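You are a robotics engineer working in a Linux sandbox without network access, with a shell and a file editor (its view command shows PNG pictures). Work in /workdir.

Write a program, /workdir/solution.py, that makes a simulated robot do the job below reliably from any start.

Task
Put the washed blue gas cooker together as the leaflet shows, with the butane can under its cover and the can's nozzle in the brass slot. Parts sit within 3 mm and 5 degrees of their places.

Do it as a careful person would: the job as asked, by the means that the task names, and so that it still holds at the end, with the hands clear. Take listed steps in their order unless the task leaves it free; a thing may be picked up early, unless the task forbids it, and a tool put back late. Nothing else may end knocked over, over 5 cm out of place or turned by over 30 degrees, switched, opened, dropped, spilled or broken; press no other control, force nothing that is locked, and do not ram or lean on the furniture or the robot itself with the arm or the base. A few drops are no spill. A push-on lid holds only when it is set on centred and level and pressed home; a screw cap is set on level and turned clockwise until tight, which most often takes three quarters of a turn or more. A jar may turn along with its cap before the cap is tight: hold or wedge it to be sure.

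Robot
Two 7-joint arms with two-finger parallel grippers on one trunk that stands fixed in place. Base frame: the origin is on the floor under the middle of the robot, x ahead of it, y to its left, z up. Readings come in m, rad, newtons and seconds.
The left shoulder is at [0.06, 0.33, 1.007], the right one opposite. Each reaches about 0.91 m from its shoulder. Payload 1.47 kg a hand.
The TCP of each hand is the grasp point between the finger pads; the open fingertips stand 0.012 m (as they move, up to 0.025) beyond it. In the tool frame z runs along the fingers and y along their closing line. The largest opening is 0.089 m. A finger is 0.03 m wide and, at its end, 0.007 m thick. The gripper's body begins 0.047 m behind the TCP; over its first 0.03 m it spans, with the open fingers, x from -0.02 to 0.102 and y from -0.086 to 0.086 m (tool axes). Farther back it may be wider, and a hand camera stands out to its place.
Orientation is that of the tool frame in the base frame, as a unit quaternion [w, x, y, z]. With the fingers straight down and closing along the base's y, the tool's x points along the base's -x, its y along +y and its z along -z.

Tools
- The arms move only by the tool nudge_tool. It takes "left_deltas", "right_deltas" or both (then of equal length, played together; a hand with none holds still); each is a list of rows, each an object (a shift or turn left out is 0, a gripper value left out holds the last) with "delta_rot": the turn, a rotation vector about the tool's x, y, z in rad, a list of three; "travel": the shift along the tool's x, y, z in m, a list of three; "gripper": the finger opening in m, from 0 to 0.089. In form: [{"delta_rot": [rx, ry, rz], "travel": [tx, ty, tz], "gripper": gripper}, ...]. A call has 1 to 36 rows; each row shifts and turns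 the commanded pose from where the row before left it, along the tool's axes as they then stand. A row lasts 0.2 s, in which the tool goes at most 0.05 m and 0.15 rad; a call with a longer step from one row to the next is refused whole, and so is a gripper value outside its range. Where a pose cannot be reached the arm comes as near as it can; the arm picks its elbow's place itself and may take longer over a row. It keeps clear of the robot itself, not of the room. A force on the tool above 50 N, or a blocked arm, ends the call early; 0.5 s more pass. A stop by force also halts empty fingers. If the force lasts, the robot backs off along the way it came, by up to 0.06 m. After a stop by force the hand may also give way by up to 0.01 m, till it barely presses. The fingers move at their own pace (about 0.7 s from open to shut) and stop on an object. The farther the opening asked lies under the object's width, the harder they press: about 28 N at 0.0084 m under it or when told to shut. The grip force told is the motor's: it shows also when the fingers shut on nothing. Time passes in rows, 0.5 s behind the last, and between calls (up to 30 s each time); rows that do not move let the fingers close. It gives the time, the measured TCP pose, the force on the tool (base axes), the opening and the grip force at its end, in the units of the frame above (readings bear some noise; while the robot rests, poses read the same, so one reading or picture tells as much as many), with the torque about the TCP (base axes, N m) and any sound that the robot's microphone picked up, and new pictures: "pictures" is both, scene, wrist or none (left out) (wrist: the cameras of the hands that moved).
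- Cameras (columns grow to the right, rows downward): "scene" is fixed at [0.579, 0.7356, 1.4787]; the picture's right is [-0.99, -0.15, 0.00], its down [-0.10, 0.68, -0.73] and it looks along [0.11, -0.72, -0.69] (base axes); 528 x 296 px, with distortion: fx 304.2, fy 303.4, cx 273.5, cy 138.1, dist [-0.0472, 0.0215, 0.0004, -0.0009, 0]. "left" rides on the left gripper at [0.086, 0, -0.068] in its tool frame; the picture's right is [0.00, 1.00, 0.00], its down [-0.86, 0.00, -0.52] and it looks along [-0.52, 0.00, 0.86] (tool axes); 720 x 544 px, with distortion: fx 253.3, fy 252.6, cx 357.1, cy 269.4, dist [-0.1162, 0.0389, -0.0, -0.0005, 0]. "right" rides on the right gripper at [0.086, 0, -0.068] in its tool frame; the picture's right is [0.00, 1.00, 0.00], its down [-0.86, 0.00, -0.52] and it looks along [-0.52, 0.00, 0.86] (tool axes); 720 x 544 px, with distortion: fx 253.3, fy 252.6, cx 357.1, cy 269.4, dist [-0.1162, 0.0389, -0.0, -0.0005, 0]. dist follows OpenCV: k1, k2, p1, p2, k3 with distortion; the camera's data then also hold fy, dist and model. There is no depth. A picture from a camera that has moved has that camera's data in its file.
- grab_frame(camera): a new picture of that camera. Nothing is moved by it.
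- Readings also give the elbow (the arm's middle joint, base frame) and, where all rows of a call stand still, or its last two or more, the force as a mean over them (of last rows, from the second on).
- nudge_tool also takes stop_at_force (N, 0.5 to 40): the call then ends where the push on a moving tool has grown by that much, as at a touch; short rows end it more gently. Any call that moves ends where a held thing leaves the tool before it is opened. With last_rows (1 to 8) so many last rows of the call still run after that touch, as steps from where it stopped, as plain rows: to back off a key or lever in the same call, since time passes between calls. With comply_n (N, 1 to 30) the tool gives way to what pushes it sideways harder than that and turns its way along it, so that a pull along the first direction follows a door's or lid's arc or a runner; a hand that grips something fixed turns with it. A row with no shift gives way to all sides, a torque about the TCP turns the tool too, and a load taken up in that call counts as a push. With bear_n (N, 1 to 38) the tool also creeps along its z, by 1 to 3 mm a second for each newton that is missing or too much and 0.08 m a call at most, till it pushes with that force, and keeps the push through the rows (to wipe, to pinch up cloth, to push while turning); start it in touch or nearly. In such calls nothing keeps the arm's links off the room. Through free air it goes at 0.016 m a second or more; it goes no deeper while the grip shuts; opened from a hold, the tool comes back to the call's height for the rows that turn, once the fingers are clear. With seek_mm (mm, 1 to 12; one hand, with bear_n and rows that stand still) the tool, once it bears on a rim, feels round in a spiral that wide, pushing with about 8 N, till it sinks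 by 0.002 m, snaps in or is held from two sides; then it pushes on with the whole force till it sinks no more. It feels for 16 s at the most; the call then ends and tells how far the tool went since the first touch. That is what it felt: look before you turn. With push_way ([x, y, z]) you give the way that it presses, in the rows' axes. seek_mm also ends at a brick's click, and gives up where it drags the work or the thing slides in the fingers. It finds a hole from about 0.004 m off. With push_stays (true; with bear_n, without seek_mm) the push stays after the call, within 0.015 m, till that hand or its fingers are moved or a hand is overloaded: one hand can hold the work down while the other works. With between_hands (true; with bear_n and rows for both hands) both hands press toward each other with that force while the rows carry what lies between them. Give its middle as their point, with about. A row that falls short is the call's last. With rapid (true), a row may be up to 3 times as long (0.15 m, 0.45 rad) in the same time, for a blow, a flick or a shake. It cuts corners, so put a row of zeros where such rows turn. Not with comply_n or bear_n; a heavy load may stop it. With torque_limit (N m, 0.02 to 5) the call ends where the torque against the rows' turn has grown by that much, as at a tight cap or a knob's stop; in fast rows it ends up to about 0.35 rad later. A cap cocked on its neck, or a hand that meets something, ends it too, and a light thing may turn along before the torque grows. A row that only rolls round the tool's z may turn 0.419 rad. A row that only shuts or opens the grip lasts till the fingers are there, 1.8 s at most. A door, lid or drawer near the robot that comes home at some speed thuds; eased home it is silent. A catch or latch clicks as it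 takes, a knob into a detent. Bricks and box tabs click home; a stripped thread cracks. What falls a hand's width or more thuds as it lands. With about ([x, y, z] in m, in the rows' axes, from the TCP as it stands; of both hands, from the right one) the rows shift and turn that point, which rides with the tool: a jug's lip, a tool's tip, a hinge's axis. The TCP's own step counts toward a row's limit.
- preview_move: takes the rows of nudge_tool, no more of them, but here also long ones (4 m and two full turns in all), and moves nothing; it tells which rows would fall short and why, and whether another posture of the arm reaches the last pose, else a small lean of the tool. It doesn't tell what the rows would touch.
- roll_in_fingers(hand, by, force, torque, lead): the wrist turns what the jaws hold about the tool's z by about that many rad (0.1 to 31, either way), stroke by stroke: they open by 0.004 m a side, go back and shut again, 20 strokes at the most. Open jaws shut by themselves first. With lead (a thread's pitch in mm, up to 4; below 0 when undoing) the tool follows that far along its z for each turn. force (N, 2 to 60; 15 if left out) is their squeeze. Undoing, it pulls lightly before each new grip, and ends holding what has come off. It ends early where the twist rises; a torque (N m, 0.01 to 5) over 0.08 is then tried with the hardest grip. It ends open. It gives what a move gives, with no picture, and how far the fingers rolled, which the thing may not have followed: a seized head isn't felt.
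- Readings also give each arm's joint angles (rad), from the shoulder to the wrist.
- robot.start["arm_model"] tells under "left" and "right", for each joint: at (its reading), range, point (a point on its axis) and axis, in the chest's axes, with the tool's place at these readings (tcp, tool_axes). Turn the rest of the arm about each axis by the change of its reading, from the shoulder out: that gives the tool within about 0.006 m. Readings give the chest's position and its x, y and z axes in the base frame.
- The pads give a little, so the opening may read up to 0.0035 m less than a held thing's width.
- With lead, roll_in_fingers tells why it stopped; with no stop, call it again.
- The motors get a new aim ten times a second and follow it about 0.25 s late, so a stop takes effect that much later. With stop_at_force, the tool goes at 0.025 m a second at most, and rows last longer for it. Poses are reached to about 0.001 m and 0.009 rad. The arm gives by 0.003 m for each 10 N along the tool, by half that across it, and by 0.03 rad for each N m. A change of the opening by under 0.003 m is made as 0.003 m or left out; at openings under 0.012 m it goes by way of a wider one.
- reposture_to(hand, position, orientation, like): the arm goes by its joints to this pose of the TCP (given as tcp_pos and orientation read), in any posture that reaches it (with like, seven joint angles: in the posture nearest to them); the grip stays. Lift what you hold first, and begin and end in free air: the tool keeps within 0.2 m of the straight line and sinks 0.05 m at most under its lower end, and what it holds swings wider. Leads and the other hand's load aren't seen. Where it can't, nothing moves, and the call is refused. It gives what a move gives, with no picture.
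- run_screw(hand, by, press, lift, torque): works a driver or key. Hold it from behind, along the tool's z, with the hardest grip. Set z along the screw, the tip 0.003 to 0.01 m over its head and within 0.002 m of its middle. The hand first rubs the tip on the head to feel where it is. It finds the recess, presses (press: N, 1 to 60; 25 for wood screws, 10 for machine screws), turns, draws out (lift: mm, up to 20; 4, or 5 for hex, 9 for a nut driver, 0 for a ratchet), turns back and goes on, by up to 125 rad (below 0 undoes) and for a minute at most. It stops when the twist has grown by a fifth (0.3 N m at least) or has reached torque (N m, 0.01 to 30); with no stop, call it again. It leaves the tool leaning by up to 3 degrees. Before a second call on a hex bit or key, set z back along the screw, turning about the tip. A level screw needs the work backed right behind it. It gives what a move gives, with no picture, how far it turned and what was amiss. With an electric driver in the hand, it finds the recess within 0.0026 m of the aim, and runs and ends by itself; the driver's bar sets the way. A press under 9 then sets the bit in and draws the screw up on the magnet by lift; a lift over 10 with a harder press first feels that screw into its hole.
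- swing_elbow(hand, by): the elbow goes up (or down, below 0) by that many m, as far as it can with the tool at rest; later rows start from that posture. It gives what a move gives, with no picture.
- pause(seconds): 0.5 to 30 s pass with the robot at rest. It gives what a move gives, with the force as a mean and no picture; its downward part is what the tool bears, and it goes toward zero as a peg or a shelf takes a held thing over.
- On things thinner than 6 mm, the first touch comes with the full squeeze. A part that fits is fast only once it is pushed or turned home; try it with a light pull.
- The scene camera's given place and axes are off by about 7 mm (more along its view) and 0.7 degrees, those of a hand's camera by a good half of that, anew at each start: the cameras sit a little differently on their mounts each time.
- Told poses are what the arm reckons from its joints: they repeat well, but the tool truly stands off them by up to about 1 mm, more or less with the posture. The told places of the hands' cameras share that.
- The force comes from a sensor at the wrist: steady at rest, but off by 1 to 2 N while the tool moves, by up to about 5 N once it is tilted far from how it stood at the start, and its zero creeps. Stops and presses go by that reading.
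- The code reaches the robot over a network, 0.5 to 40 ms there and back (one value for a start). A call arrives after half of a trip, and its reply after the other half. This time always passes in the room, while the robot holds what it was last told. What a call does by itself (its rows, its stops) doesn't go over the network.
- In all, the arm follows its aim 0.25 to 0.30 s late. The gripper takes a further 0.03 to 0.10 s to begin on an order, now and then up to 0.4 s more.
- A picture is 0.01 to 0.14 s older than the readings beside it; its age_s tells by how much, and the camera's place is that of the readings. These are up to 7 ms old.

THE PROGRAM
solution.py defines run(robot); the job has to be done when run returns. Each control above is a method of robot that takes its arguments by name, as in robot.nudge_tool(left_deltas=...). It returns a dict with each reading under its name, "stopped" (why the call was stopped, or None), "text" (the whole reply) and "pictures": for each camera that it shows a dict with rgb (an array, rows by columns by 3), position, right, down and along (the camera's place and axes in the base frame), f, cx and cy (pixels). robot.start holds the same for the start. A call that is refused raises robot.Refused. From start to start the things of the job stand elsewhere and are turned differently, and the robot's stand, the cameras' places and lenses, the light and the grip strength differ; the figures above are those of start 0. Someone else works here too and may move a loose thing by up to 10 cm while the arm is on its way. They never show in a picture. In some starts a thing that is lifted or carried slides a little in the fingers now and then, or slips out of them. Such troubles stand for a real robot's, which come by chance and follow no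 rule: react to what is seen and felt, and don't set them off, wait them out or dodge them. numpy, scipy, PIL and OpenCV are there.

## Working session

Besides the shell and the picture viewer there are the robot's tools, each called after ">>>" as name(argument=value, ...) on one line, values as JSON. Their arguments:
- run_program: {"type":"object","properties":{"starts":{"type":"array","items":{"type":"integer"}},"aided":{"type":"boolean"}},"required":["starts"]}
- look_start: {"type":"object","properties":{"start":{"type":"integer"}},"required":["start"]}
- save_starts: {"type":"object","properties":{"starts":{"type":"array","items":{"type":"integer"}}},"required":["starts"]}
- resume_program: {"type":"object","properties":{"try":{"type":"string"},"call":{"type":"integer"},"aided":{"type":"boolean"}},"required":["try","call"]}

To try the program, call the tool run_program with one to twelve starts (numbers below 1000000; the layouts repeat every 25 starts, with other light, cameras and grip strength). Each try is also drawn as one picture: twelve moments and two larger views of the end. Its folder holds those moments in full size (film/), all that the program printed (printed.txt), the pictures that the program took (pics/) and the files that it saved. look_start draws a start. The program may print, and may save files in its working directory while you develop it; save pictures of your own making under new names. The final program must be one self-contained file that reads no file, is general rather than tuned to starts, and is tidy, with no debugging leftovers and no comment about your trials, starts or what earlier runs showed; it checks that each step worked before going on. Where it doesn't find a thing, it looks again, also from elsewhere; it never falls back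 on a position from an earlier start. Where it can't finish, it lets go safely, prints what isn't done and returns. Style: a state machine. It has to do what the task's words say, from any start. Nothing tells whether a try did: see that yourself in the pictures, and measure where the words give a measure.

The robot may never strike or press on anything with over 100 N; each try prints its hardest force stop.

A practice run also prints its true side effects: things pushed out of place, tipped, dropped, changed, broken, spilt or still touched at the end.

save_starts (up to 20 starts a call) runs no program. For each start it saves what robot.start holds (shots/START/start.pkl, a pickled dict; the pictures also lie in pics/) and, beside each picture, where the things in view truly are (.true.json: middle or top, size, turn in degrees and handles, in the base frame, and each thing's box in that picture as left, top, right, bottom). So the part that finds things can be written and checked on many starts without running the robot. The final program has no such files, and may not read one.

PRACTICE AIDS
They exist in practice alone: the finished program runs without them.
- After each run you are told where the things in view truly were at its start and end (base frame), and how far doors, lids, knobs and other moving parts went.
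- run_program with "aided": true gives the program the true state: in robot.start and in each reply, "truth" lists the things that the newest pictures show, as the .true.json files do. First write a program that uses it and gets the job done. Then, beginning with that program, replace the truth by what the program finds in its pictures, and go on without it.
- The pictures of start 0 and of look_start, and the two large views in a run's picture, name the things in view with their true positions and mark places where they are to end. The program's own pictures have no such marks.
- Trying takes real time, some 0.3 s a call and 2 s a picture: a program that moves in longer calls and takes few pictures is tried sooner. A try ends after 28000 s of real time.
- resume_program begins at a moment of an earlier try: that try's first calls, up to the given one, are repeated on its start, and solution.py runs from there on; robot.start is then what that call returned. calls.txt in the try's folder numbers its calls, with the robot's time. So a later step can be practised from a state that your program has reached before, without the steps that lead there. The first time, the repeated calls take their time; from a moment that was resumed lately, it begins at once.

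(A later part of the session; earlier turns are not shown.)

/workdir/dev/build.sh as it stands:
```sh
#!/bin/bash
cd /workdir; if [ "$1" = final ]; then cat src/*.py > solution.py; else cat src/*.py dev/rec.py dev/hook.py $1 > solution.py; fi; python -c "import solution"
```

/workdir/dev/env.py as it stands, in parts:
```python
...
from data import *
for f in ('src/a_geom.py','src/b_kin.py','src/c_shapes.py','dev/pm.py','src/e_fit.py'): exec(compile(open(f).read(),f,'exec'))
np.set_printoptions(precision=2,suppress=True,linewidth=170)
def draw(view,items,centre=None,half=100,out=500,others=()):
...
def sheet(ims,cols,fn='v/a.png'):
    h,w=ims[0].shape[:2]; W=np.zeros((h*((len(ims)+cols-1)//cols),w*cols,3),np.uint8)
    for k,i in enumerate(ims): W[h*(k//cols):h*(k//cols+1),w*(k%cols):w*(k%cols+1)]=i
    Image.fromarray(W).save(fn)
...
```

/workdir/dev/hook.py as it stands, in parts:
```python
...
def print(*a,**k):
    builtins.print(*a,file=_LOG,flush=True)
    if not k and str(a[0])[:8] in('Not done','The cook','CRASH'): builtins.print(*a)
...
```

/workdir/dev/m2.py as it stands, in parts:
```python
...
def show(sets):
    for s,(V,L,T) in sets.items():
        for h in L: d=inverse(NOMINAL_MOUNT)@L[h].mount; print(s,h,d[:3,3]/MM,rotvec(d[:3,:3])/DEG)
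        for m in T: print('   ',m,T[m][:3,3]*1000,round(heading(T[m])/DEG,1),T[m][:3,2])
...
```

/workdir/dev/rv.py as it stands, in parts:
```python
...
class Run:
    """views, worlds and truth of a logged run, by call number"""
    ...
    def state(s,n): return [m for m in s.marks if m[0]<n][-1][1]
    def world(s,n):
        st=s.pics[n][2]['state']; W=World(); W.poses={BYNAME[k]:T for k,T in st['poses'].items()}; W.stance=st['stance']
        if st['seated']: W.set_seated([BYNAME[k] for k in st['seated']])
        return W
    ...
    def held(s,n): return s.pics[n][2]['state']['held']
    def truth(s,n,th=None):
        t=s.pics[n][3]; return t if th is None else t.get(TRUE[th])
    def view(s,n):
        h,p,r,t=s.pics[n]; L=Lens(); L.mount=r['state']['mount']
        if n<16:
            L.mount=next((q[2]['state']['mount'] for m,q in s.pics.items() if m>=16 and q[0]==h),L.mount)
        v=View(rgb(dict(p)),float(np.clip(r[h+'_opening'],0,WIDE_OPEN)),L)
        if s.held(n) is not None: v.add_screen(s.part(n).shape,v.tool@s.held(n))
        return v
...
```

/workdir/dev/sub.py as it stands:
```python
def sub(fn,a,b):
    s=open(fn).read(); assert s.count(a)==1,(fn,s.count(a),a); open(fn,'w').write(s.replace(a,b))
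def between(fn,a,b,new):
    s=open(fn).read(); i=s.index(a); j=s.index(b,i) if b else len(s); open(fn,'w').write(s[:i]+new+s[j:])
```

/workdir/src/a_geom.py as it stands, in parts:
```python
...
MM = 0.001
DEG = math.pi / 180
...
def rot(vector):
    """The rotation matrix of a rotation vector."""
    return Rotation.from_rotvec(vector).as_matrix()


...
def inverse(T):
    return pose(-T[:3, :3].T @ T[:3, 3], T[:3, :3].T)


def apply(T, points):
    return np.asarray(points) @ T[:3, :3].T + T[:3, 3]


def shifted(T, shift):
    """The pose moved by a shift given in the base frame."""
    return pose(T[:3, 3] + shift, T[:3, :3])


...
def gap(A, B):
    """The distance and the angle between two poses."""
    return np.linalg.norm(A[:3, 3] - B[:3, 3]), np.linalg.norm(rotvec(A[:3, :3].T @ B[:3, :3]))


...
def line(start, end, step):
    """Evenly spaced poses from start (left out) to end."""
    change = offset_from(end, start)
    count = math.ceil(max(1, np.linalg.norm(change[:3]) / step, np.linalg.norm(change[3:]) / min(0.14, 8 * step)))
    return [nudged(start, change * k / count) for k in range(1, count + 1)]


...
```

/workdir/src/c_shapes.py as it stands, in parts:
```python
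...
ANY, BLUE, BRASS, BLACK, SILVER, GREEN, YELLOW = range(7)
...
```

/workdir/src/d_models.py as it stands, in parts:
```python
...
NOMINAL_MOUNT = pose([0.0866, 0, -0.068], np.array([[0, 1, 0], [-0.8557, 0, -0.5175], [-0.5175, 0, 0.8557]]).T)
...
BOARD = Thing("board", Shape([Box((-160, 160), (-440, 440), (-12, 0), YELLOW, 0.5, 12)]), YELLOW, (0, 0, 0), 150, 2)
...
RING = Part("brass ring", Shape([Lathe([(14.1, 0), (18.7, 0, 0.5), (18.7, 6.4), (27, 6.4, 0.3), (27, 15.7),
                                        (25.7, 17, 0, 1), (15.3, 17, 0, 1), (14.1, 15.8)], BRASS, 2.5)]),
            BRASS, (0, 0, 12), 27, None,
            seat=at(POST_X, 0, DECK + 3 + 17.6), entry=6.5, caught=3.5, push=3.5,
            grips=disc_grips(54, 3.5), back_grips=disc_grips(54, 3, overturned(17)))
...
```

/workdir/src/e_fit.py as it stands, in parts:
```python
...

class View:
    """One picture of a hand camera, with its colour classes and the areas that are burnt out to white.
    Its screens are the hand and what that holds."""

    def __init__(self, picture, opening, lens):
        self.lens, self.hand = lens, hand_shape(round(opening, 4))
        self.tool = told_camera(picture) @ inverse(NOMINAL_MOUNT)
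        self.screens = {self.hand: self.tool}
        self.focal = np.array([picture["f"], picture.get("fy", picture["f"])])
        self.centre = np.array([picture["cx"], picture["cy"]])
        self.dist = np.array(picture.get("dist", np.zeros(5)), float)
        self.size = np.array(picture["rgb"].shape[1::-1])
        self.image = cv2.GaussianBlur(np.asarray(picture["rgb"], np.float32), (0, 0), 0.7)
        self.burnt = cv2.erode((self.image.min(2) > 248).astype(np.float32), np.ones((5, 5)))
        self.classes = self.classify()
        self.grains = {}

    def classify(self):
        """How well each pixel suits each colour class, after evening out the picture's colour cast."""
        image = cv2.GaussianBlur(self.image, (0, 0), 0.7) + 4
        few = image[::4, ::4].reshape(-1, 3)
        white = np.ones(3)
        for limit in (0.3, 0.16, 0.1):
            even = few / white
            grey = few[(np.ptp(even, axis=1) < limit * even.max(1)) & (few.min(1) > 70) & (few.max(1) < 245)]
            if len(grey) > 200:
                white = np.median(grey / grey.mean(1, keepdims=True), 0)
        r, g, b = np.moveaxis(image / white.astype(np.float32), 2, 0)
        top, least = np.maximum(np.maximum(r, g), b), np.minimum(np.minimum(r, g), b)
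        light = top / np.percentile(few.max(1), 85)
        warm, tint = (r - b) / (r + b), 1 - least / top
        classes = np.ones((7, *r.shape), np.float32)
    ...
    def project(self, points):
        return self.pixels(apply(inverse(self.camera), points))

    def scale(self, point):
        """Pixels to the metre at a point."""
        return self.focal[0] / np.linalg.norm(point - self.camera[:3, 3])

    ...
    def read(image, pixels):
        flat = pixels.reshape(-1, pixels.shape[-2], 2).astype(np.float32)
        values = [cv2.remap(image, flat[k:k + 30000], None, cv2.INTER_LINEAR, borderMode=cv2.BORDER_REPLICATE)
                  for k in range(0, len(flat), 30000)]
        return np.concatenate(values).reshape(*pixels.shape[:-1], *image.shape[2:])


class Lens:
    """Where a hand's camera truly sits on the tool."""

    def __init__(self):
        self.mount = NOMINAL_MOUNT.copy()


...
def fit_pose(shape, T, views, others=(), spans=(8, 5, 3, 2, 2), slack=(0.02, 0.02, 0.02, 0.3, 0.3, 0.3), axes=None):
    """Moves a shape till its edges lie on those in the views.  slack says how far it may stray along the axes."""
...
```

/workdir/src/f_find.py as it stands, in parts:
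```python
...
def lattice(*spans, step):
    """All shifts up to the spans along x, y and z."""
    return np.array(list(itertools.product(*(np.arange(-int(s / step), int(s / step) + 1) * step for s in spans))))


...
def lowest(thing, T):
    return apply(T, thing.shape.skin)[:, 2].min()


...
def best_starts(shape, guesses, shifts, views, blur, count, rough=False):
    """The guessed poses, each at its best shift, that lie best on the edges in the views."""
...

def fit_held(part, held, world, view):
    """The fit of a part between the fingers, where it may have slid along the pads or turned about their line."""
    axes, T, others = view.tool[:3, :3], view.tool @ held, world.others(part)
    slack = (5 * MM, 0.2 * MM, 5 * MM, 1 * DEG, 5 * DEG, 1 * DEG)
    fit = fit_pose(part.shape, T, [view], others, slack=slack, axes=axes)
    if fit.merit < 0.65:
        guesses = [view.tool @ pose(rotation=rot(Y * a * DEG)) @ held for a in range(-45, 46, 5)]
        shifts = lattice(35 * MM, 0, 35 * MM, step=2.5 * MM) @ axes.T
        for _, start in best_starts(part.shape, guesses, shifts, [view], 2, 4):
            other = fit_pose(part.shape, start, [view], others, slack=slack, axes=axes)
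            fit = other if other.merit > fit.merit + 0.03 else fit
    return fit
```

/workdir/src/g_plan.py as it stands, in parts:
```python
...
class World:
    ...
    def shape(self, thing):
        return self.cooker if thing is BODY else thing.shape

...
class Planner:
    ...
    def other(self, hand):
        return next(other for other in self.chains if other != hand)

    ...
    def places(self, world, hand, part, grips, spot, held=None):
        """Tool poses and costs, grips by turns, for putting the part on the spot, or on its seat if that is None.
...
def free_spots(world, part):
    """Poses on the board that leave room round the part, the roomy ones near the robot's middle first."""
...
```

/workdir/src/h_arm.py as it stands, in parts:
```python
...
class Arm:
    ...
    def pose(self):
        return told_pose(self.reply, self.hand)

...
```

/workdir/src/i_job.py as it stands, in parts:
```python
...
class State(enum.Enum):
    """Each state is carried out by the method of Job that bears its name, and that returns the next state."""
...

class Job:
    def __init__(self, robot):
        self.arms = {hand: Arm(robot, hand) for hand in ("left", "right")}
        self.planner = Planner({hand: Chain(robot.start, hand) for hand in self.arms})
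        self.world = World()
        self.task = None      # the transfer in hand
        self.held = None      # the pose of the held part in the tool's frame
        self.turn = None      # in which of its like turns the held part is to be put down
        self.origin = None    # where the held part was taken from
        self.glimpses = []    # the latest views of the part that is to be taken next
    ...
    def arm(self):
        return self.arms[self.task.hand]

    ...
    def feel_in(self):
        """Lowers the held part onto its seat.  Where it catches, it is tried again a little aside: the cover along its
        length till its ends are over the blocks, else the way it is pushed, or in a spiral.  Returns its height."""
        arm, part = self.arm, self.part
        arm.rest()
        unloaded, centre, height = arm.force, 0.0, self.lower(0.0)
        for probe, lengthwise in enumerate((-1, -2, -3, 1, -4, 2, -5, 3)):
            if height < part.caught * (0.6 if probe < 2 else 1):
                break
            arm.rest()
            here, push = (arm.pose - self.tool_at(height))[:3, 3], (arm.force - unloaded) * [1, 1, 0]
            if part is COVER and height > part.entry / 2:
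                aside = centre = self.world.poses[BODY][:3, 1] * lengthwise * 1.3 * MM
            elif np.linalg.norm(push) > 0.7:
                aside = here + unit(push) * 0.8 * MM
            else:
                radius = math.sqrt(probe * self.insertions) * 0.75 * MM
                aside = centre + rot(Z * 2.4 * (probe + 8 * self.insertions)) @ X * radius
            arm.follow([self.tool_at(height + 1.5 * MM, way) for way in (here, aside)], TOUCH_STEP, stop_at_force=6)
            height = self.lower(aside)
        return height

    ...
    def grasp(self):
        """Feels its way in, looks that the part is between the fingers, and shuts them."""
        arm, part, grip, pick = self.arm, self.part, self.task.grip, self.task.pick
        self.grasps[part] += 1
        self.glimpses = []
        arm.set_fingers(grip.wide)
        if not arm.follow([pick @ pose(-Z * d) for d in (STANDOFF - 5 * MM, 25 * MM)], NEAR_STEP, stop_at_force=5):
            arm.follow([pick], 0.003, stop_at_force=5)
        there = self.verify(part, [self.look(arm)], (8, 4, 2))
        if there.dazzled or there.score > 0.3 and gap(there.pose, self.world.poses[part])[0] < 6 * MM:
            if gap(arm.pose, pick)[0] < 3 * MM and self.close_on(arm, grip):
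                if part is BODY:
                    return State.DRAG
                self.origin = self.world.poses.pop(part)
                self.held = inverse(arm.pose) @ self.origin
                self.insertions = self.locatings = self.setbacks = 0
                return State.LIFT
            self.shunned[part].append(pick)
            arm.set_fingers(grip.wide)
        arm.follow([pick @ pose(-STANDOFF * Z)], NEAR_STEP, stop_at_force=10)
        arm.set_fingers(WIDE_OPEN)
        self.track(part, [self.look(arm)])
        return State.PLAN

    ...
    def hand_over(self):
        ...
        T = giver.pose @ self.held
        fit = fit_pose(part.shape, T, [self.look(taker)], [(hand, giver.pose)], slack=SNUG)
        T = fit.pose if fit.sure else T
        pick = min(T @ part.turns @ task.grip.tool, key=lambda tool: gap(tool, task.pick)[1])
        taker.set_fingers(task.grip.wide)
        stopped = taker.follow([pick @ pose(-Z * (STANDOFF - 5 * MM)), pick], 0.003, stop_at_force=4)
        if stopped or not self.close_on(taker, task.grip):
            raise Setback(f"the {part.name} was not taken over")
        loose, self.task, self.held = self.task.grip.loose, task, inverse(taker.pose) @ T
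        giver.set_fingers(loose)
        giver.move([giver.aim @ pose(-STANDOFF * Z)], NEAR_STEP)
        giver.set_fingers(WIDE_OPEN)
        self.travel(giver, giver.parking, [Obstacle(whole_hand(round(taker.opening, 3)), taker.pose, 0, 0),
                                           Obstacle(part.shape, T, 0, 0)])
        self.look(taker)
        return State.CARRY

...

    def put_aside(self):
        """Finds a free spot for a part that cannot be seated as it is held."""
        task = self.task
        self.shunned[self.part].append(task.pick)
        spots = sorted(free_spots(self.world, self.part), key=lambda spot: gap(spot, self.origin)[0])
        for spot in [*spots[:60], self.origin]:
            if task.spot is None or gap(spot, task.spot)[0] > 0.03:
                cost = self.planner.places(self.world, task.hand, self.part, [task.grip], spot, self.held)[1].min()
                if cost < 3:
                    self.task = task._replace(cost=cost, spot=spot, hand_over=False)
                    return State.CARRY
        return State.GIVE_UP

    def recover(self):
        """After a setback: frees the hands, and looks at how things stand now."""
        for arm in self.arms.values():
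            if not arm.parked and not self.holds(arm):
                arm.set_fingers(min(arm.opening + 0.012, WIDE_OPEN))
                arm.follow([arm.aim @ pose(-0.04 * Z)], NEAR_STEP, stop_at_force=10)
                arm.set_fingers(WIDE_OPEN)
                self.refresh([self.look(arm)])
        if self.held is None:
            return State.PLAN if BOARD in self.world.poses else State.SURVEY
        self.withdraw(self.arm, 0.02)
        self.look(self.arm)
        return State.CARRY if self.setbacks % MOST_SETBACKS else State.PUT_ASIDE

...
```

View /workdir/v/a.png

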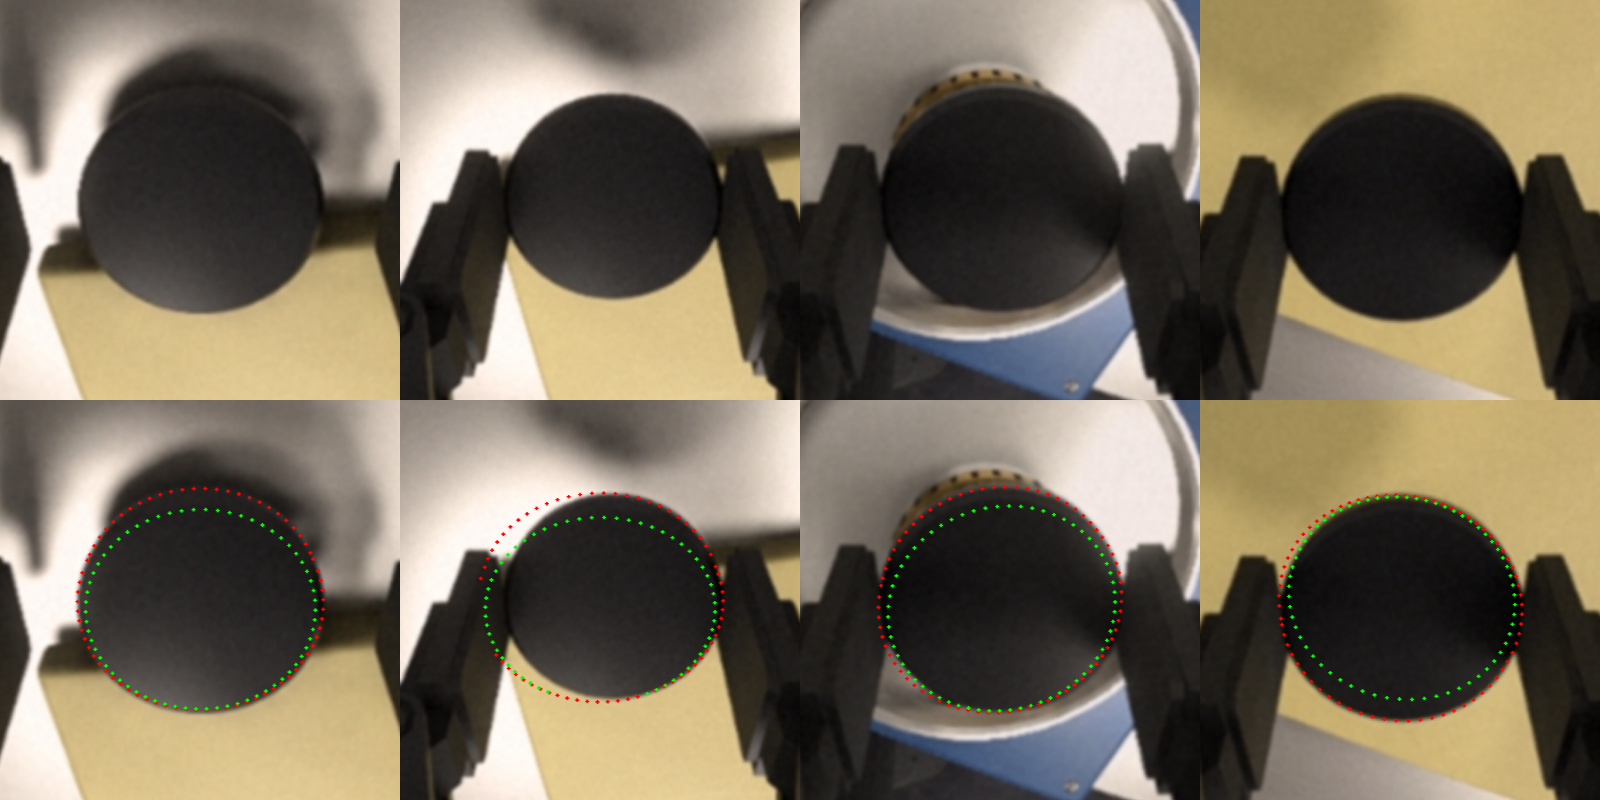

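```bash
cd /workdir && python - <<'EOF'
exec(open('dev/rv.py').read())
R=Run('runs/027_start26')
for n in R.pics:
    if n>150: t=R.truth(n,RING); print(n,R.state(n),t and (t['centre'],t['tilt']))
for i in range(172,177): r=R.log[i][2]; print(i,R.log[i][0],r['left_tcp_pos'],r['left_force'],r['left_opening'])
ims=[];cl=[]
for d,n in (('026_start1023',79),('026_start1023',92),('026_start1031',104),('026_start1031',119),('027_start53',106)):
    R=Run('runs/'+d); n=min(R.pics,key=lambda m:abs(m-n)); v=R.view(n); v.screens.pop(RING.shape,None)
    T=v.tool@R.held(n) if R.held(n) is not None else R.world(n).poses[RING]
    c=v.project(apply(T,RING.shape.middle)[None])[0]; half=v.scale(apply(T,RING.shape.middle))*0.04
    ims.append(draw(v,[(RING.shape,T)],c,half,320)); v.image=np.dstack([v.classes[BRASS]*255]*3); cl.append(draw(v,[],c,half,320))
sheet(ims+cl,5)
EOF
awk '/^#311/{f=1} f' runs/027_start46/dev.log | head -24 | cut -c1-150
```

```text
164 INSPECT ([0.632, 0.126, 0.847], 0)
168 APPROACH ([0.632, 0.126, 0.847], 0)
173 GRASP ([0.632, 0.126, 0.847], 0)
177 LIFT ([0.632, 0.126, 0.847], 0)
180 CARRY ([0.632, 0.126, 0.847], 0)
182 ALIGN ([0.632, 0.126, 0.847], 0)
214 LOCATE ([0.633, 0.126, 0.847], 0)
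217 LOCATE ([0.633, 0.126, 0.847], 0)
220 CARRY ([0.633, 0.126, 0.847], 0)
222 ALIGN ([0.633, 0.126, 0.847], 0)
252 ALIGN ([0.632, 0.126, 0.847], 0)
284 LOCATE ([0.631, 0.126, 0.847], 0)
287 LOCATE ([0.631, 0.126, 0.847], 0)
291 CARRY ([0.631, 0.126, 0.847], 0)
293 ALIGN ([0.631, 0.126, 0.847], 0)
326 CARRY ([0.631, 0.127, 0.847], 0)
172 nudge_tool [0.5956, 0.5471, 0.7684] [0.3, -0.5, 0.3] 0.0821
173 nudge_tool [0.5958, 0.547, 0.7686] [0.2, -0.3, 0.2] 0.0821
174 nudge_tool [0.5982, 0.5469, 0.7734] [0.2, -1.4, 6.5] 0.0559
175 nudge_tool [0.5982, 0.547, 0.7734] [0.1, -1.2, 6.6] 0.0559
176 nudge_tool [0.5967, 0.5467, 0.8087] [-0.1, -0.2, -1.2] 0.0559
#311 PLAN
#311 APPROACH pan support right cost0.0 lean0 spot=False
   refind pan support m0.79 s337 moved[-0.2 -0.2  0. ] err[ 0.2 -0.2  0.5] yaw-0.4 tilt0.0/0
#314 GRASP
   there sc0.88 s233 d[-0.1 -0.1  0.3]
   opening 4.8 miss[-0.   0.3 -0.3]
#321 LIFT
   held m0.78 s240 change[-0.4 -0.1 -0.1][ 0.2 -0.1  0.2] err[ 0.4 -0.8  0.5] yaw-0.6 tilt0.2/0
#323 CARRY
   held m0.76 s302 change[13.3  0.1 27.8][-0.3 17.7 -0.2] err[-0.3 -0.4  0.3] yaw-2.9 tilt17.9/18
   cooker sc0.68 s332 moved[0.6 1.3 0. ] err[ 0.  -0.3  0.2] yaw-0.5 tilt0.0/0
#328 CARRY
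Setback in CARRY: there is no clear way.
#328 RECOVER
   held m0.77 s307 change[ 0.  -0.  -0.1][-0.  0. -0.] err[-0.3  0.1  0.3] yaw-2.8 tilt17.9/18
#330 CARRY
   held m0.78 s308 change[-0.4 -0.1  0.4][ 0.1 -0.  -0. ] err[ 0.5 -0.5 -0.2] yaw-0.4 tilt0.4/0
   cooker sc0.72 s409 moved[0.6 0.2 0.3] err[ 0.6 -0.1  0.4] yaw-0.5 tilt0.0/0
#335 ALIGN
   held m0.76 s298 change[ 0.3  0.1 -0.1][-0.   0.1  0. ] err[ 0.5 -0.   0.3] yaw-0.4 tilt0.5/0
   cooker sc0.65 s368 moved[-0.1  0.4 -0.1] err[0.4 0.3 0.4] yaw-0.4 tilt0.0/0
#337 INSERT
   #340 touch z891.5 F[ 0.2 -0.4 -0.1] open4.8
   at[ 0.5 -0.2 -0.5] F[ 0.2 -0.4 -0.1]
```

View /workdir/v/a.png

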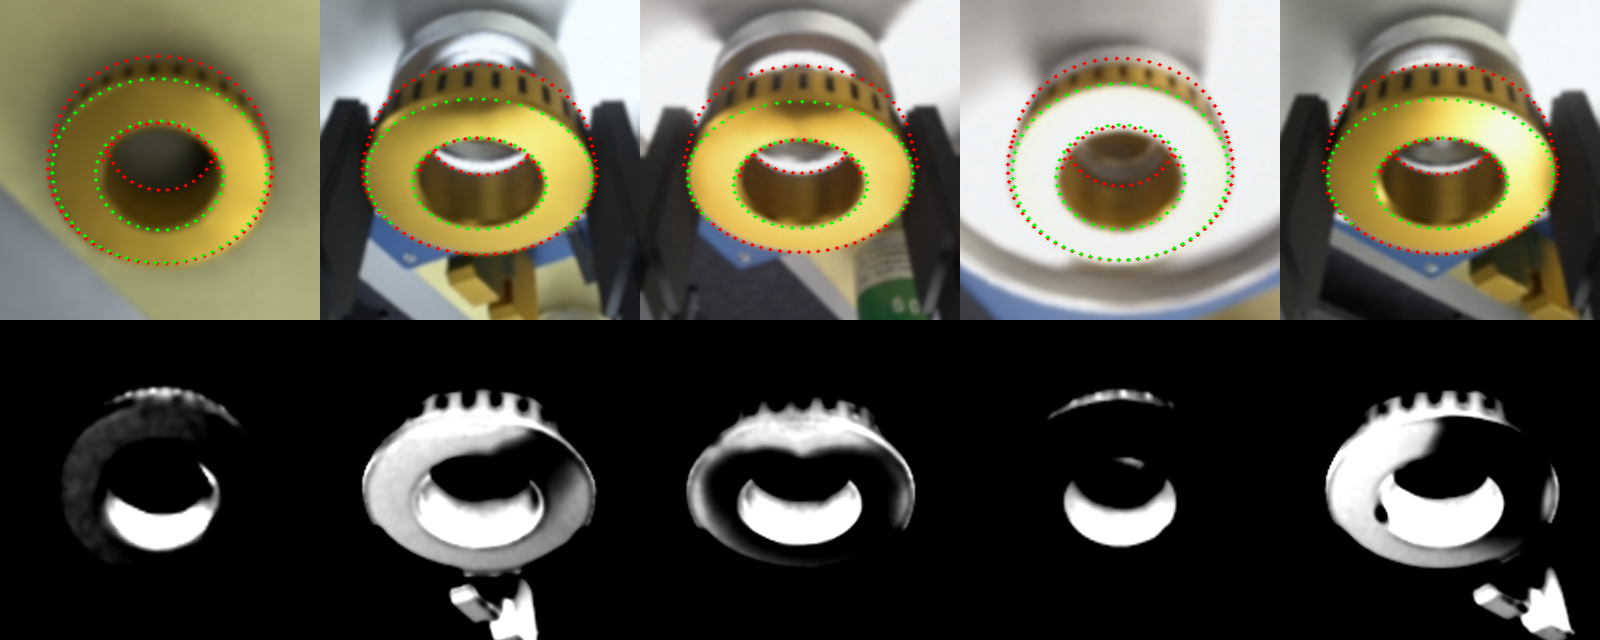

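```bash
cd /workdir && cat > /tmp/w.py <<'EOF'
exec(open('dev/rv.py').read())
np.set_printoptions(precision=2,suppress=True,linewidth=220)
def wh(rgbim):
    few=(cv2.GaussianBlur(np.asarray(rgbim,np.float32),(0,0),1)+4)[::4,::4].reshape(-1,3); white=np.ones(3)
    for limit in (0.3,0.16,0.1):
        even=few/white
        grey=few[(np.ptp(even,axis=1)<limit*even.max(1))&(few.min(1)>70)&(few.max(1)<245)]
        if len(grey)>200: white=np.median(grey/grey.mean(1,keepdims=True),0)
    return white
for d in sys.argv[1:]:
    R=Run(d)
    for h in('left','right'):
        W=np.array([wh(rgb(dict(p))['rgb']) for n,(hh,p,r,t) in sorted(R.pics.items()) if hh==h])
        print(d[5:],h,'r/b',W[:,0]/W[:,2])
EOF
python /tmp/w.py runs/026_start1023 runs/026_start1031 runs/026_start1042 runs/026_start1092 runs/027_start53 runs/027_start46
```

```text
026_start1023 left r/b [0.84 0.84 0.85 0.84 0.86 0.84 0.85 0.85 0.86 0.99 1.25 1.2  0.87 0.87 0.87 0.82 0.82 0.82 0.82 0.82 0.83]
026_start1023 right r/b [0.93 0.94 0.92 0.91 0.9  0.9  0.95 0.94 0.95 1.42 1.43 1.42 0.95 0.95 0.95 0.92 0.94 0.92 0.96 0.96 0.96 0.9  0.89 0.89 0.92 0.91 0.95 0.94 0.92]
026_start1031 left r/b [1.02 1.03 1.04 1.03 1.01 1.02 1.04 1.03 1.03 1.02 1.02 1.02 1.03 1.04 1.03 1.04 1.03 1.05 1.06 1.09 1.06 1.05 1.05 1.05 1.04 1.05 1.03 1.05 1.02 1.05 1.05 1.05 1.04 1.04 1.05 1.04 1.01 1.01 1.07 1.07 1.06 1.02 1.03]
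026_start1031 right r/b [0.94 0.97 0.98 0.98 0.99 0.98 0.99 0.99 0.99 0.95 0.95 0.96 0.97 0.98 0.98 0.98 0.98 0.98 0.98 0.98]
026_start1042 left r/b [1.02 1.02 1.03 1.04 1.04 1.04 1.04 1.04 1.04 1.04 1.03 1.03 1.04 1.04 1.04 1.04 1.03 1.03 1.05 1.05 1.05 1.01 1.01 1.01 1.01 1.04 1.04 1.04 1.03 1.03]
026_start1042 right r/b [1.39 1.41 1.43 1.45 1.47 1.46 1.43 1.43 1.43 1.44 0.96 1.44 1.43 1.43 1.43 1.43 1.43 1.43 1.4  1.41 1.42]
026_start1092 left r/b [0.99 0.99 0.99 1.   1.02 1.   1.01 1.01 1.01 0.96 0.97 0.97 1.   1.   1.01 0.99 0.99 0.99 0.99 0.99 0.97 0.99 0.99 0.99 1.   1.   1.   0.99 0.98]
026_start1092 right r/b [1.02 1.03 1.04 1.04 1.04 1.06 1.03 1.04 1.04 1.06 1.06 1.06 1.05 1.06 1.05 1.08 1.08 1.06 1.02 1.02 1.03 1.05 1.02 1.04 1.02 1.03 1.03 1.04 1.01 1.01 1.01 1.03 1.03 1.02 1.02 1.02 1.02]
027_start53 left r/b [1.03 1.02 1.05 1.06 1.08 1.06 1.06 1.06 1.06 1.02 1.01 1.02 1.06 1.07 1.06 1.03 1.05 1.02 1.02 1.02 1.06 1.06 1.06 0.98 0.98 0.98 1.02 1.02 1.02 1.02 1.06]
027_start53 right r/b [1.07 1.1  1.08 1.11 1.26 1.21 1.11 1.12 1.11 1.08 1.08 1.08 1.07 1.08 1.08 1.08 1.08 1.07 1.09 1.11 1.1  1.07 1.06 1.05 1.09 1.09 1.12]
027_start46 left r/b [1.05 1.06 1.07 1.06 1.06 1.06 1.07 1.07 1.07 1.03 1.07 1.05 1.08 1.07 1.06 1.06 1.05 1.07 1.06 1.09 1.09 1.09 1.06 1.07 1.06 1.08 1.08 1.08 1.02 1.02 1.02 1.04 1.04 1.05 1.06 1.06]
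027_start46 right r/b [1.15 1.16 1.15 1.18 1.17 1.18 1.17 1.13 1.12 1.14 1.19 1.17 1.16 1.19 1.16 1.15 1.13 1.14 1.14 1.16 1.16 1.16 1.18 1.19 1.18 1.15 1.16 1.18 1.16 1.18 1.19 1.18 1.16 1.19 1.16 1.18 1.19 1.19 1.17 1.16 1.14 1.14 1.15
 1.15 1.14 1.14 1.14 1.14 1.17]
```

```bash
cd /workdir && cat > /tmp/ed.py <<'EOF'
exec(open('dev/sub.py').read())
J='src/i_job.py'; G='src/g_plan.py'; E='src/e_fit.py'; F='src/f_find.py'
sub(E,'''        self.classes = self.classify()
        self.grains = {}

    def classify(self):
        """How well each pixel suits each colour class, after evening out the picture's colour cast."""
        image = cv2.GaussianBlur(self.image, (0, 0), 0.7) + 4
        few = image[::4, ::4].reshape(-1, 3)
        white = np.ones(3)
        for limit in (0.3, 0.16, 0.1):
            even = few / white
            grey = few[(np.ptp(even, axis=1) < limit * even.max(1)) & (few.min(1) > 70) & (few.max(1) < 245)]
            if len(grey) > 200:
                white = np.median(grey / grey.mean(1, keepdims=True), 0)
        r, g, b = np.moveaxis(image / white.astype(np.float32), 2, 0)
        top, least = np.maximum(np.maximum(r, g), b), np.minimum(np.minimum(r, g), b)
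        light = top / np.percentile(few.max(1), 85)
''','''        self.grains = {}
        lens.casts.append(colour_cast(self.image))

    @functools.cached_property
    def classes(self):
        """How well each pixel suits each colour class, after evening out the camera's colour cast."""
        image = cv2.GaussianBlur(self.image, (0, 0), 0.7) + 4
        r, g, b = np.moveaxis(image / np.median(self.lens.casts, 0).astype(np.float32), 2, 0)
        top, least = np.maximum(np.maximum(r, g), b), np.minimum(np.minimum(r, g), b)
        light = top / np.percentile(image[::4, ::4].max(2), 85)
''')
sub(E,'''class View:
''','''def colour_cast(image):
    """The colour in which grey things show."""
    few, cast = image[::4, ::4].reshape(-1, 3) + 4, np.ones(3)
    for limit in (0.3, 0.16, 0.1):
        even = few / cast
        grey = few[(np.ptp(even, axis=1) < limit * even.max(1)) & (few.min(1) > 70) & (few.max(1) < 245)]
        if len(grey) > 200:
            cast = np.median(grey / grey.mean(1, keepdims=True), 0)
    return cast


class View:
''')
sub(E,'''    """Where a hand's camera truly sits on the tool."""

    def __init__(self):
        self.mount = NOMINAL_MOUNT.copy()
''','''    """Where a hand's camera truly sits on the tool, and the colour casts of its pictures."""

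    def __init__(self):
        self.mount, self.casts = NOMINAL_MOUNT.copy(), []
''')
between(F,'def fit_held(',None,'''def fit_held(part, held, world, view):
    """The fit of a part between the fingers, where it may have slid along the pads or turned about their line.
    The farther it would have turned, the better it has to fit."""
    axes, T, others = view.tool[:3, :3], view.tool @ held, world.others(part)
    slack = (5 * MM, 0.2 * MM, 5 * MM, 1 * DEG, 5 * DEG, 1 * DEG)
    fit = fit_pose(part.shape, T, [view], others, slack=slack, axes=axes)
    if fit.merit > 0.65:
        return fit
    guesses = [view.tool @ pose(rotation=rot(Y * a * DEG)) @ held for a in range(-45, 46, 5)]
    shifts = lattice(35 * MM, 0, 35 * MM, step=2.5 * MM) @ axes.T
    slid = [fit_pose(part.shape, start, [view], others, slack=slack, axes=axes)
            for _, start in best_starts(part.shape, guesses, shifts, [view], 2, 4)]
    return max([fit, *slid], key=lambda other: other.merit - 0.03 * (other is not fit) - 0.15 * gap(other.pose, T)[1])
''')
sub(J,"                self.held = inverse(arm.pose) @ self.origin\n","                self.held = inverse(centred(arm.pose, pick)) @ self.origin\n")
sub(J,"task, inverse(taker.pose) @ T\n","task, inverse(centred(taker.pose, pick)) @ T\n")
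sub(J,'''class Job:
''','''def centred(tool, pick):
    """The tool's pose, moved along its closing line to the middle of the pick: the pads centre what they take."""
    return tool @ pose(Y * (inverse(tool) @ pick)[1, 3])


class Job:
''')
sub(J,"            if height < part.caught * (0.6 if probe < 2 else 1):\n","            if not part.caught * (0.6 if probe < 2 else 1) < height < part.entry + 6 * MM:\n")
between(J,'    def put_aside(self):','    def recover(self):','''    def put_aside(self):
        """Finds a free spot for a part that cannot be seated as it is held: to lie level or else as it hangs."""
        task, part = self.task, self.part
        self.shunned[part].append(task.pick)
        level = [*sorted(free_spots(self.world, part), key=lambda spot: gap(spot, self.origin)[0])[:60], self.origin]
        hanging = pose(rotation=task.pick[:3, :3] @ self.held[:3, :3])
        hanging = shifted(hanging, -apply(hanging, part.shape.middle))
        height = self.world.poses[BOARD][2, 3] - lowest(part, hanging) + 10 * MM
        askew = [shifted(hanging, [*apply(spot, part.shape.middle)[:2], height]) for spot in level]
        for spot in level + askew:
            if task.spot is None or gap(spot, task.spot)[0] > 0.03:
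                cost = self.planner.places(self.world, task.hand, part, [task.grip], spot, self.held)[1].min()
                if cost < 3:
                    self.task = task._replace(cost=cost, spot=spot, hand_over=False)
                    return State.CARRY
        return State.GIVE_UP

''')
EOF
python /tmp/ed.py && dev/build.sh && grep -n "classify\|\.classes" src/*.py dev/*.py | grep -v "^src/e_fit" | cut -c1-120
```

```text
src/f_find.py:139:    yellow, count = plan_view(views, [view.classes[YELLOW] for view in views], WORKTOP)
src/f_find.py:164:    colour, count = plan_view(views, [view.classes[thing.colour] for view in views], height, masks)
dev/ed.py:6:    colour, count = plan_view(views, [view.classes[thing.colour] for view in views], height, masks)
dev/m2.py:56:        for v,(h,p,r,_) in zip(V,D): v.opening=r[h+'_opening']; v.classes=v.classes
```

>>> run_program(starts=[26,51,54,57,58,59,60,61], aided=true)

```text
start 26: the program ran to its end; ended at 888 s after 507 calls; force stops 0; side effects: none; picture: runs/028_start26/film.png
truly, at the start (base frame, m): blue cooker body middle [0.739, 0.117, 0.793], turned 2.0 degrees; round drip pan middle [0.785, 0.325, 0.76], turned -90.0 degrees; black pan support middle [0.754, -0.119, 0.78], turned -81.0 degrees; silver burner cup middle [0.53, 0.398, 0.761], turned -80.0 degrees; brass flame ring middle [0.71, 0.511, 0.76], turned 140.0 degrees; black burner cap middle [0.594, 0.546, 0.75], turned 154.0 degrees; green butane can middle [0.584, -0.117, 0.82], turned 101.0 degrees; blue can cover middle [0.721, -0.316, 0.794], turned 162.0 degrees; yellow prep board middle [0.71, 0.09, 0.746], turned -90.0 degrees
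truly, at the end (base frame, m): blue cooker body middle [0.672, 0.128, 0.793], turned -3.0 degrees; round drip pan middle [0.631, 0.139, 0.826], turned -95.0 degrees; black pan support middle [0.632, 0.14, 0.849], turned -3.0 degrees; silver burner cup middle [0.631, 0.139, 0.833], turned -42.0 degrees; brass flame ring middle [0.631, 0.139, 0.847], turned 138.0 degrees; black burner cap middle [0.631, 0.14, 0.857], turned 136.0 degrees; blue can cover middle [0.76, 0.134, 0.82], turned 178.0 degrees
The cooker is put together.

start 51: the program ran to its end; ended at 677 s after 385 calls; force stops 0; side effects: none; picture: runs/028_start51/film.png
truly, at the start (base frame, m): blue cooker body middle [0.739, 0.117, 0.793], turned 2.0 degrees; round drip pan middle [0.785, 0.325, 0.76], turned -90.0 degrees; black pan support middle [0.754, -0.119, 0.78], turned -81.0 degrees; silver burner cup middle [0.53, 0.398, 0.761], turned -80.0 degrees; brass flame ring middle [0.71, 0.511, 0.76], turned 140.0 degrees; black burner cap middle [0.594, 0.546, 0.75], turned 154.0 degrees; green butane can middle [0.584, -0.117, 0.82], turned 101.0 degrees; blue can cover middle [0.721, -0.316, 0.794], turned 162.0 degrees; yellow prep board middle [0.71, 0.09, 0.746], turned -90.0 degrees
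truly, at the end (base frame, m): blue cooker body middle [0.685, 0.12, 0.793], turned 2.0 degrees; round drip pan middle [0.643, 0.127, 0.826], turned -97.0 degrees; black pan support middle [0.644, 0.128, 0.849], turned 2.0 degrees; silver burner cup middle [0.643, 0.127, 0.833], turned -34.0 degrees; brass flame ring middle [0.643, 0.127, 0.847], turned 137.0 degrees; black burner cap middle [0.643, 0.127, 0.857], turned 155.0 degrees; blue can cover middle [0.772, 0.133, 0.82], turned -178.0 degrees
The cooker is put together.

start 54: the program ran to its end; ended at 581 s after 315 calls; force stops 0; side effects: none; picture: runs/028_start54/film.png
truly, at the start (base frame, m): blue cooker body middle [0.679, 0.008, 0.793], turned 88.0 degrees; round drip pan middle [0.785, 0.225, 0.76], turned -90.0 degrees; black pan support middle [0.78, -0.245, 0.78], turned -90.0 degrees; silver burner cup middle [0.553, 0.358, 0.764], turned -176.0 degrees; brass flame ring middle [0.661, 0.264, 0.76], turned -87.0 degrees; black burner cap middle [0.653, 0.383, 0.759], turned 30.0 degrees; green butane can middle [0.665, -0.187, 0.82], turned 12.0 degrees; blue can cover middle [0.69, -0.42, 0.794], turned 150.0 degrees; yellow prep board middle [0.71, -0.01, 0.746], turned -90.0 degrees
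truly, at the end (base frame, m): blue cooker body middle [0.679, 0.008, 0.793], turned 88.0 degrees; round drip pan middle [0.669, -0.034, 0.826], turned -100.0 degrees; black pan support middle [0.669, -0.034, 0.849], turned -92.0 degrees; silver burner cup middle [0.669, -0.033, 0.833], turned 64.0 degrees; brass flame ring middle [0.669, -0.033, 0.847], turned 64.0 degrees; black burner cap middle [0.669, -0.032, 0.857], turned 104.0 degrees; green butane can middle [0.677, 0.097, 0.81], turned -92.0 degrees; blue can cover middle [0.672, 0.096, 0.82], turned 89.0 degrees
The cooker is put together.

start 57: the program ran to its end; ended at 464 s after 269 calls; force stops 0; side effects: none; picture: runs/028_start57/film.png
truly, at the start (base frame, m): blue cooker body middle [0.601, -0.01, 0.793], turned -90.0 degrees; round drip pan middle [0.652, 0.22, 0.76], turned 104.0 degrees; black pan support middle [0.68, -0.245, 0.78], turned -90.0 degrees; silver burner cup middle [0.429, 0.157, 0.761], turned -102.0 degrees; brass flame ring middle [0.623, 0.392, 0.76], turned 106.0 degrees; black burner cap middle [0.537, 0.421, 0.759], turned 117.0 degrees; green butane can middle [0.531, -0.227, 0.82], turned -41.0 degrees; blue can cover middle [0.501, -0.394, 0.794], turned 92.0 degrees; yellow prep board middle [0.61, -0.01, 0.746], turned -90.0 degrees
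truly, at the end (base frame, m): blue cooker body middle [0.601, -0.01, 0.793], turned -90.0 degrees; round drip pan middle [0.61, 0.032, 0.826], turned 106.0 degrees; black pan support middle [0.611, 0.033, 0.849], turned -90.0 degrees; silver burner cup middle [0.61, 0.032, 0.833], turned -146.0 degrees; brass flame ring middle [0.609, 0.032, 0.847], turned 112.0 degrees; black burner cap middle [0.61, 0.032, 0.857], turned 120.0 degrees; blue can cover middle [0.611, -0.099, 0.82], turned 90.0 degrees
The cooker is put together.

start 58: the program ran to its end; ended at 465 s after 265 calls; force stops 0; side effects: none; picture: runs/028_start58/film.png
truly, at the start (base frame, m): blue cooker body middle [0.651, -0.06, 0.793], turned -90.0 degrees; round drip pan middle [0.735, 0.175, 0.76], turned -90.0 degrees; black pan support middle [0.73, -0.295, 0.78], turned -90.0 degrees; silver burner cup middle [0.575, 0.12, 0.764], turned -90.0 degrees; brass flame ring middle [0.55, 0.218, 0.76], turned 143.0 degrees; black burner cap middle [0.548, 0.333, 0.759], turned -62.0 degrees; green butane can middle [0.566, -0.24, 0.82], turned -172.0 degrees; blue can cover middle [0.716, -0.463, 0.794], turned -113.0 degrees; yellow prep board middle [0.66, -0.06, 0.746], turned -90.0 degrees
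truly, at the end (base frame, m): blue cooker body middle [0.651, -0.06, 0.793], turned -90.0 degrees; round drip pan middle [0.661, -0.018, 0.826], turned -84.0 degrees; black pan support middle [0.661, -0.018, 0.849], turned -90.0 degrees; silver burner cup middle [0.66, -0.018, 0.833], turned -86.0 degrees; brass flame ring middle [0.66, -0.019, 0.847], turned -112.0 degrees; black burner cap middle [0.66, -0.019, 0.857], turned 16.0 degrees; green butane can middle [0.656, -0.149, 0.81], turned -90.0 degrees; blue can cover middle [0.66, -0.148, 0.82], turned -90.0 degrees
The cooker is put together.

start 59: the program ran to its end; ended at 780 s after 415 calls; force stops 0; side effects: none; picture: runs/028_start59/film.png
truly, at the start (base frame, m): blue cooker body middle [0.629, -0.068, 0.793], turned 22.0 degrees; round drip pan middle [0.735, 0.175, 0.76], turned -90.0 degrees; black pan support middle [0.73, -0.295, 0.78], turned -90.0 degrees; silver burner cup middle [0.53, 0.206, 0.764], turned -166.0 degrees; brass flame ring middle [0.53, 0.395, 0.755], turned 150.0 degrees; black burner cap middle [0.643, 0.313, 0.759], turned -4.0 degrees; green butane can middle [0.522, -0.268, 0.82], turned -78.0 degrees; blue can cover middle [0.686, -0.468, 0.794], turned 75.0 degrees; yellow prep board middle [0.66, -0.06, 0.746], turned -90.0 degrees
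truly, at the end (base frame, m): blue cooker body middle [0.629, -0.068, 0.793], turned 22.0 degrees; round drip pan middle [0.588, -0.075, 0.826], turned -95.0 degrees; black pan support middle [0.587, -0.076, 0.849], turned -68.0 degrees; silver burner cup middle [0.587, -0.075, 0.833], turned -163.0 degrees; brass flame ring middle [0.588, -0.075, 0.847], turned 154.0 degrees; black burner cap middle [0.588, -0.075, 0.857], turned -1.0 degrees; blue can cover middle [0.708, -0.027, 0.82], turned 21.0 degrees
The cooker is put together.

start 60: the program ran to its end; ended at 581 s after 320 calls; force stops 0; side effects: none; picture: runs/028_start60/film.png
truly, at the start (base frame, m): blue cooker body middle [0.647, 0.004, 0.793], turned -91.0 degrees; round drip pan middle [0.734, 0.238, 0.76], turned -91.0 degrees; black pan support middle [0.722, -0.232, 0.78], turned -91.0 degrees; silver burner cup middle [0.491, 0.378, 0.76], turned 169.0 degrees; brass flame ring middle [0.541, 0.286, 0.76], turned 37.0 degrees; black burner cap middle [0.607, 0.431, 0.759], turned 34.0 degrees; green butane can middle [0.527, -0.201, 0.82], turned -55.0 degrees; blue can cover middle [0.673, -0.404, 0.794], turned 147.0 degrees; yellow prep board middle [0.656, 0.004, 0.746], turned -91.0 degrees
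truly, at the end (base frame, m): blue cooker body middle [0.647, 0.004, 0.793], turned -91.0 degrees; round drip pan middle [0.657, 0.046, 0.826], turned -99.0 degrees; black pan support middle [0.655, 0.047, 0.849], turned 0.0 degrees; silver burner cup middle [0.656, 0.046, 0.833], turned -159.0 degrees; brass flame ring middle [0.657, 0.046, 0.847], turned 35.0 degrees; black burner cap middle [0.657, 0.047, 0.857], turned 24.0 degrees; blue can cover middle [0.654, -0.085, 0.82], turned -90.0 degrees
The cooker is put together.

start 61: the program ran to its end; ended at 464 s after 257 calls; force stops 0; side effects: none; picture: runs/028_start61/film.png
truly, at the start (base frame, m): blue cooker body middle [0.645, -0.056, 0.793], turned -91.0 degrees; round drip pan middle [0.733, 0.178, 0.76], turned -91.0 degrees; black pan support middle [0.721, -0.292, 0.78], turned -91.0 degrees; silver burner cup middle [0.506, 0.207, 0.764], turned 138.0 degrees; brass flame ring middle [0.566, 0.362, 0.76], turned -14.0 degrees; black burner cap middle [0.672, 0.312, 0.759], turned -7.0 degrees; green butane can middle [0.496, -0.268, 0.82], turned 92.0 degrees; blue can cover middle [0.535, -0.403, 0.794], turned 128.0 degrees; yellow prep board middle [0.654, -0.056, 0.746], turned -91.0 degrees
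truly, at the end (base frame, m): blue cooker body middle [0.645, -0.056, 0.793], turned -91.0 degrees; round drip pan middle [0.656, -0.014, 0.826], turned -94.0 degrees; black pan support middle [0.655, -0.013, 0.849], turned -91.0 degrees; silver burner cup middle [0.655, -0.014, 0.833], turned -159.0 degrees; brass flame ring middle [0.655, -0.014, 0.847], turned 58.0 degrees; black burner cap middle [0.656, -0.014, 0.857], turned 134.0 degrees; green butane can middle [0.65, -0.145, 0.81], turned 89.0 degrees; blue can cover middle [0.654, -0.143, 0.82], turned -91.0 degrees
The cooker is put together.
```

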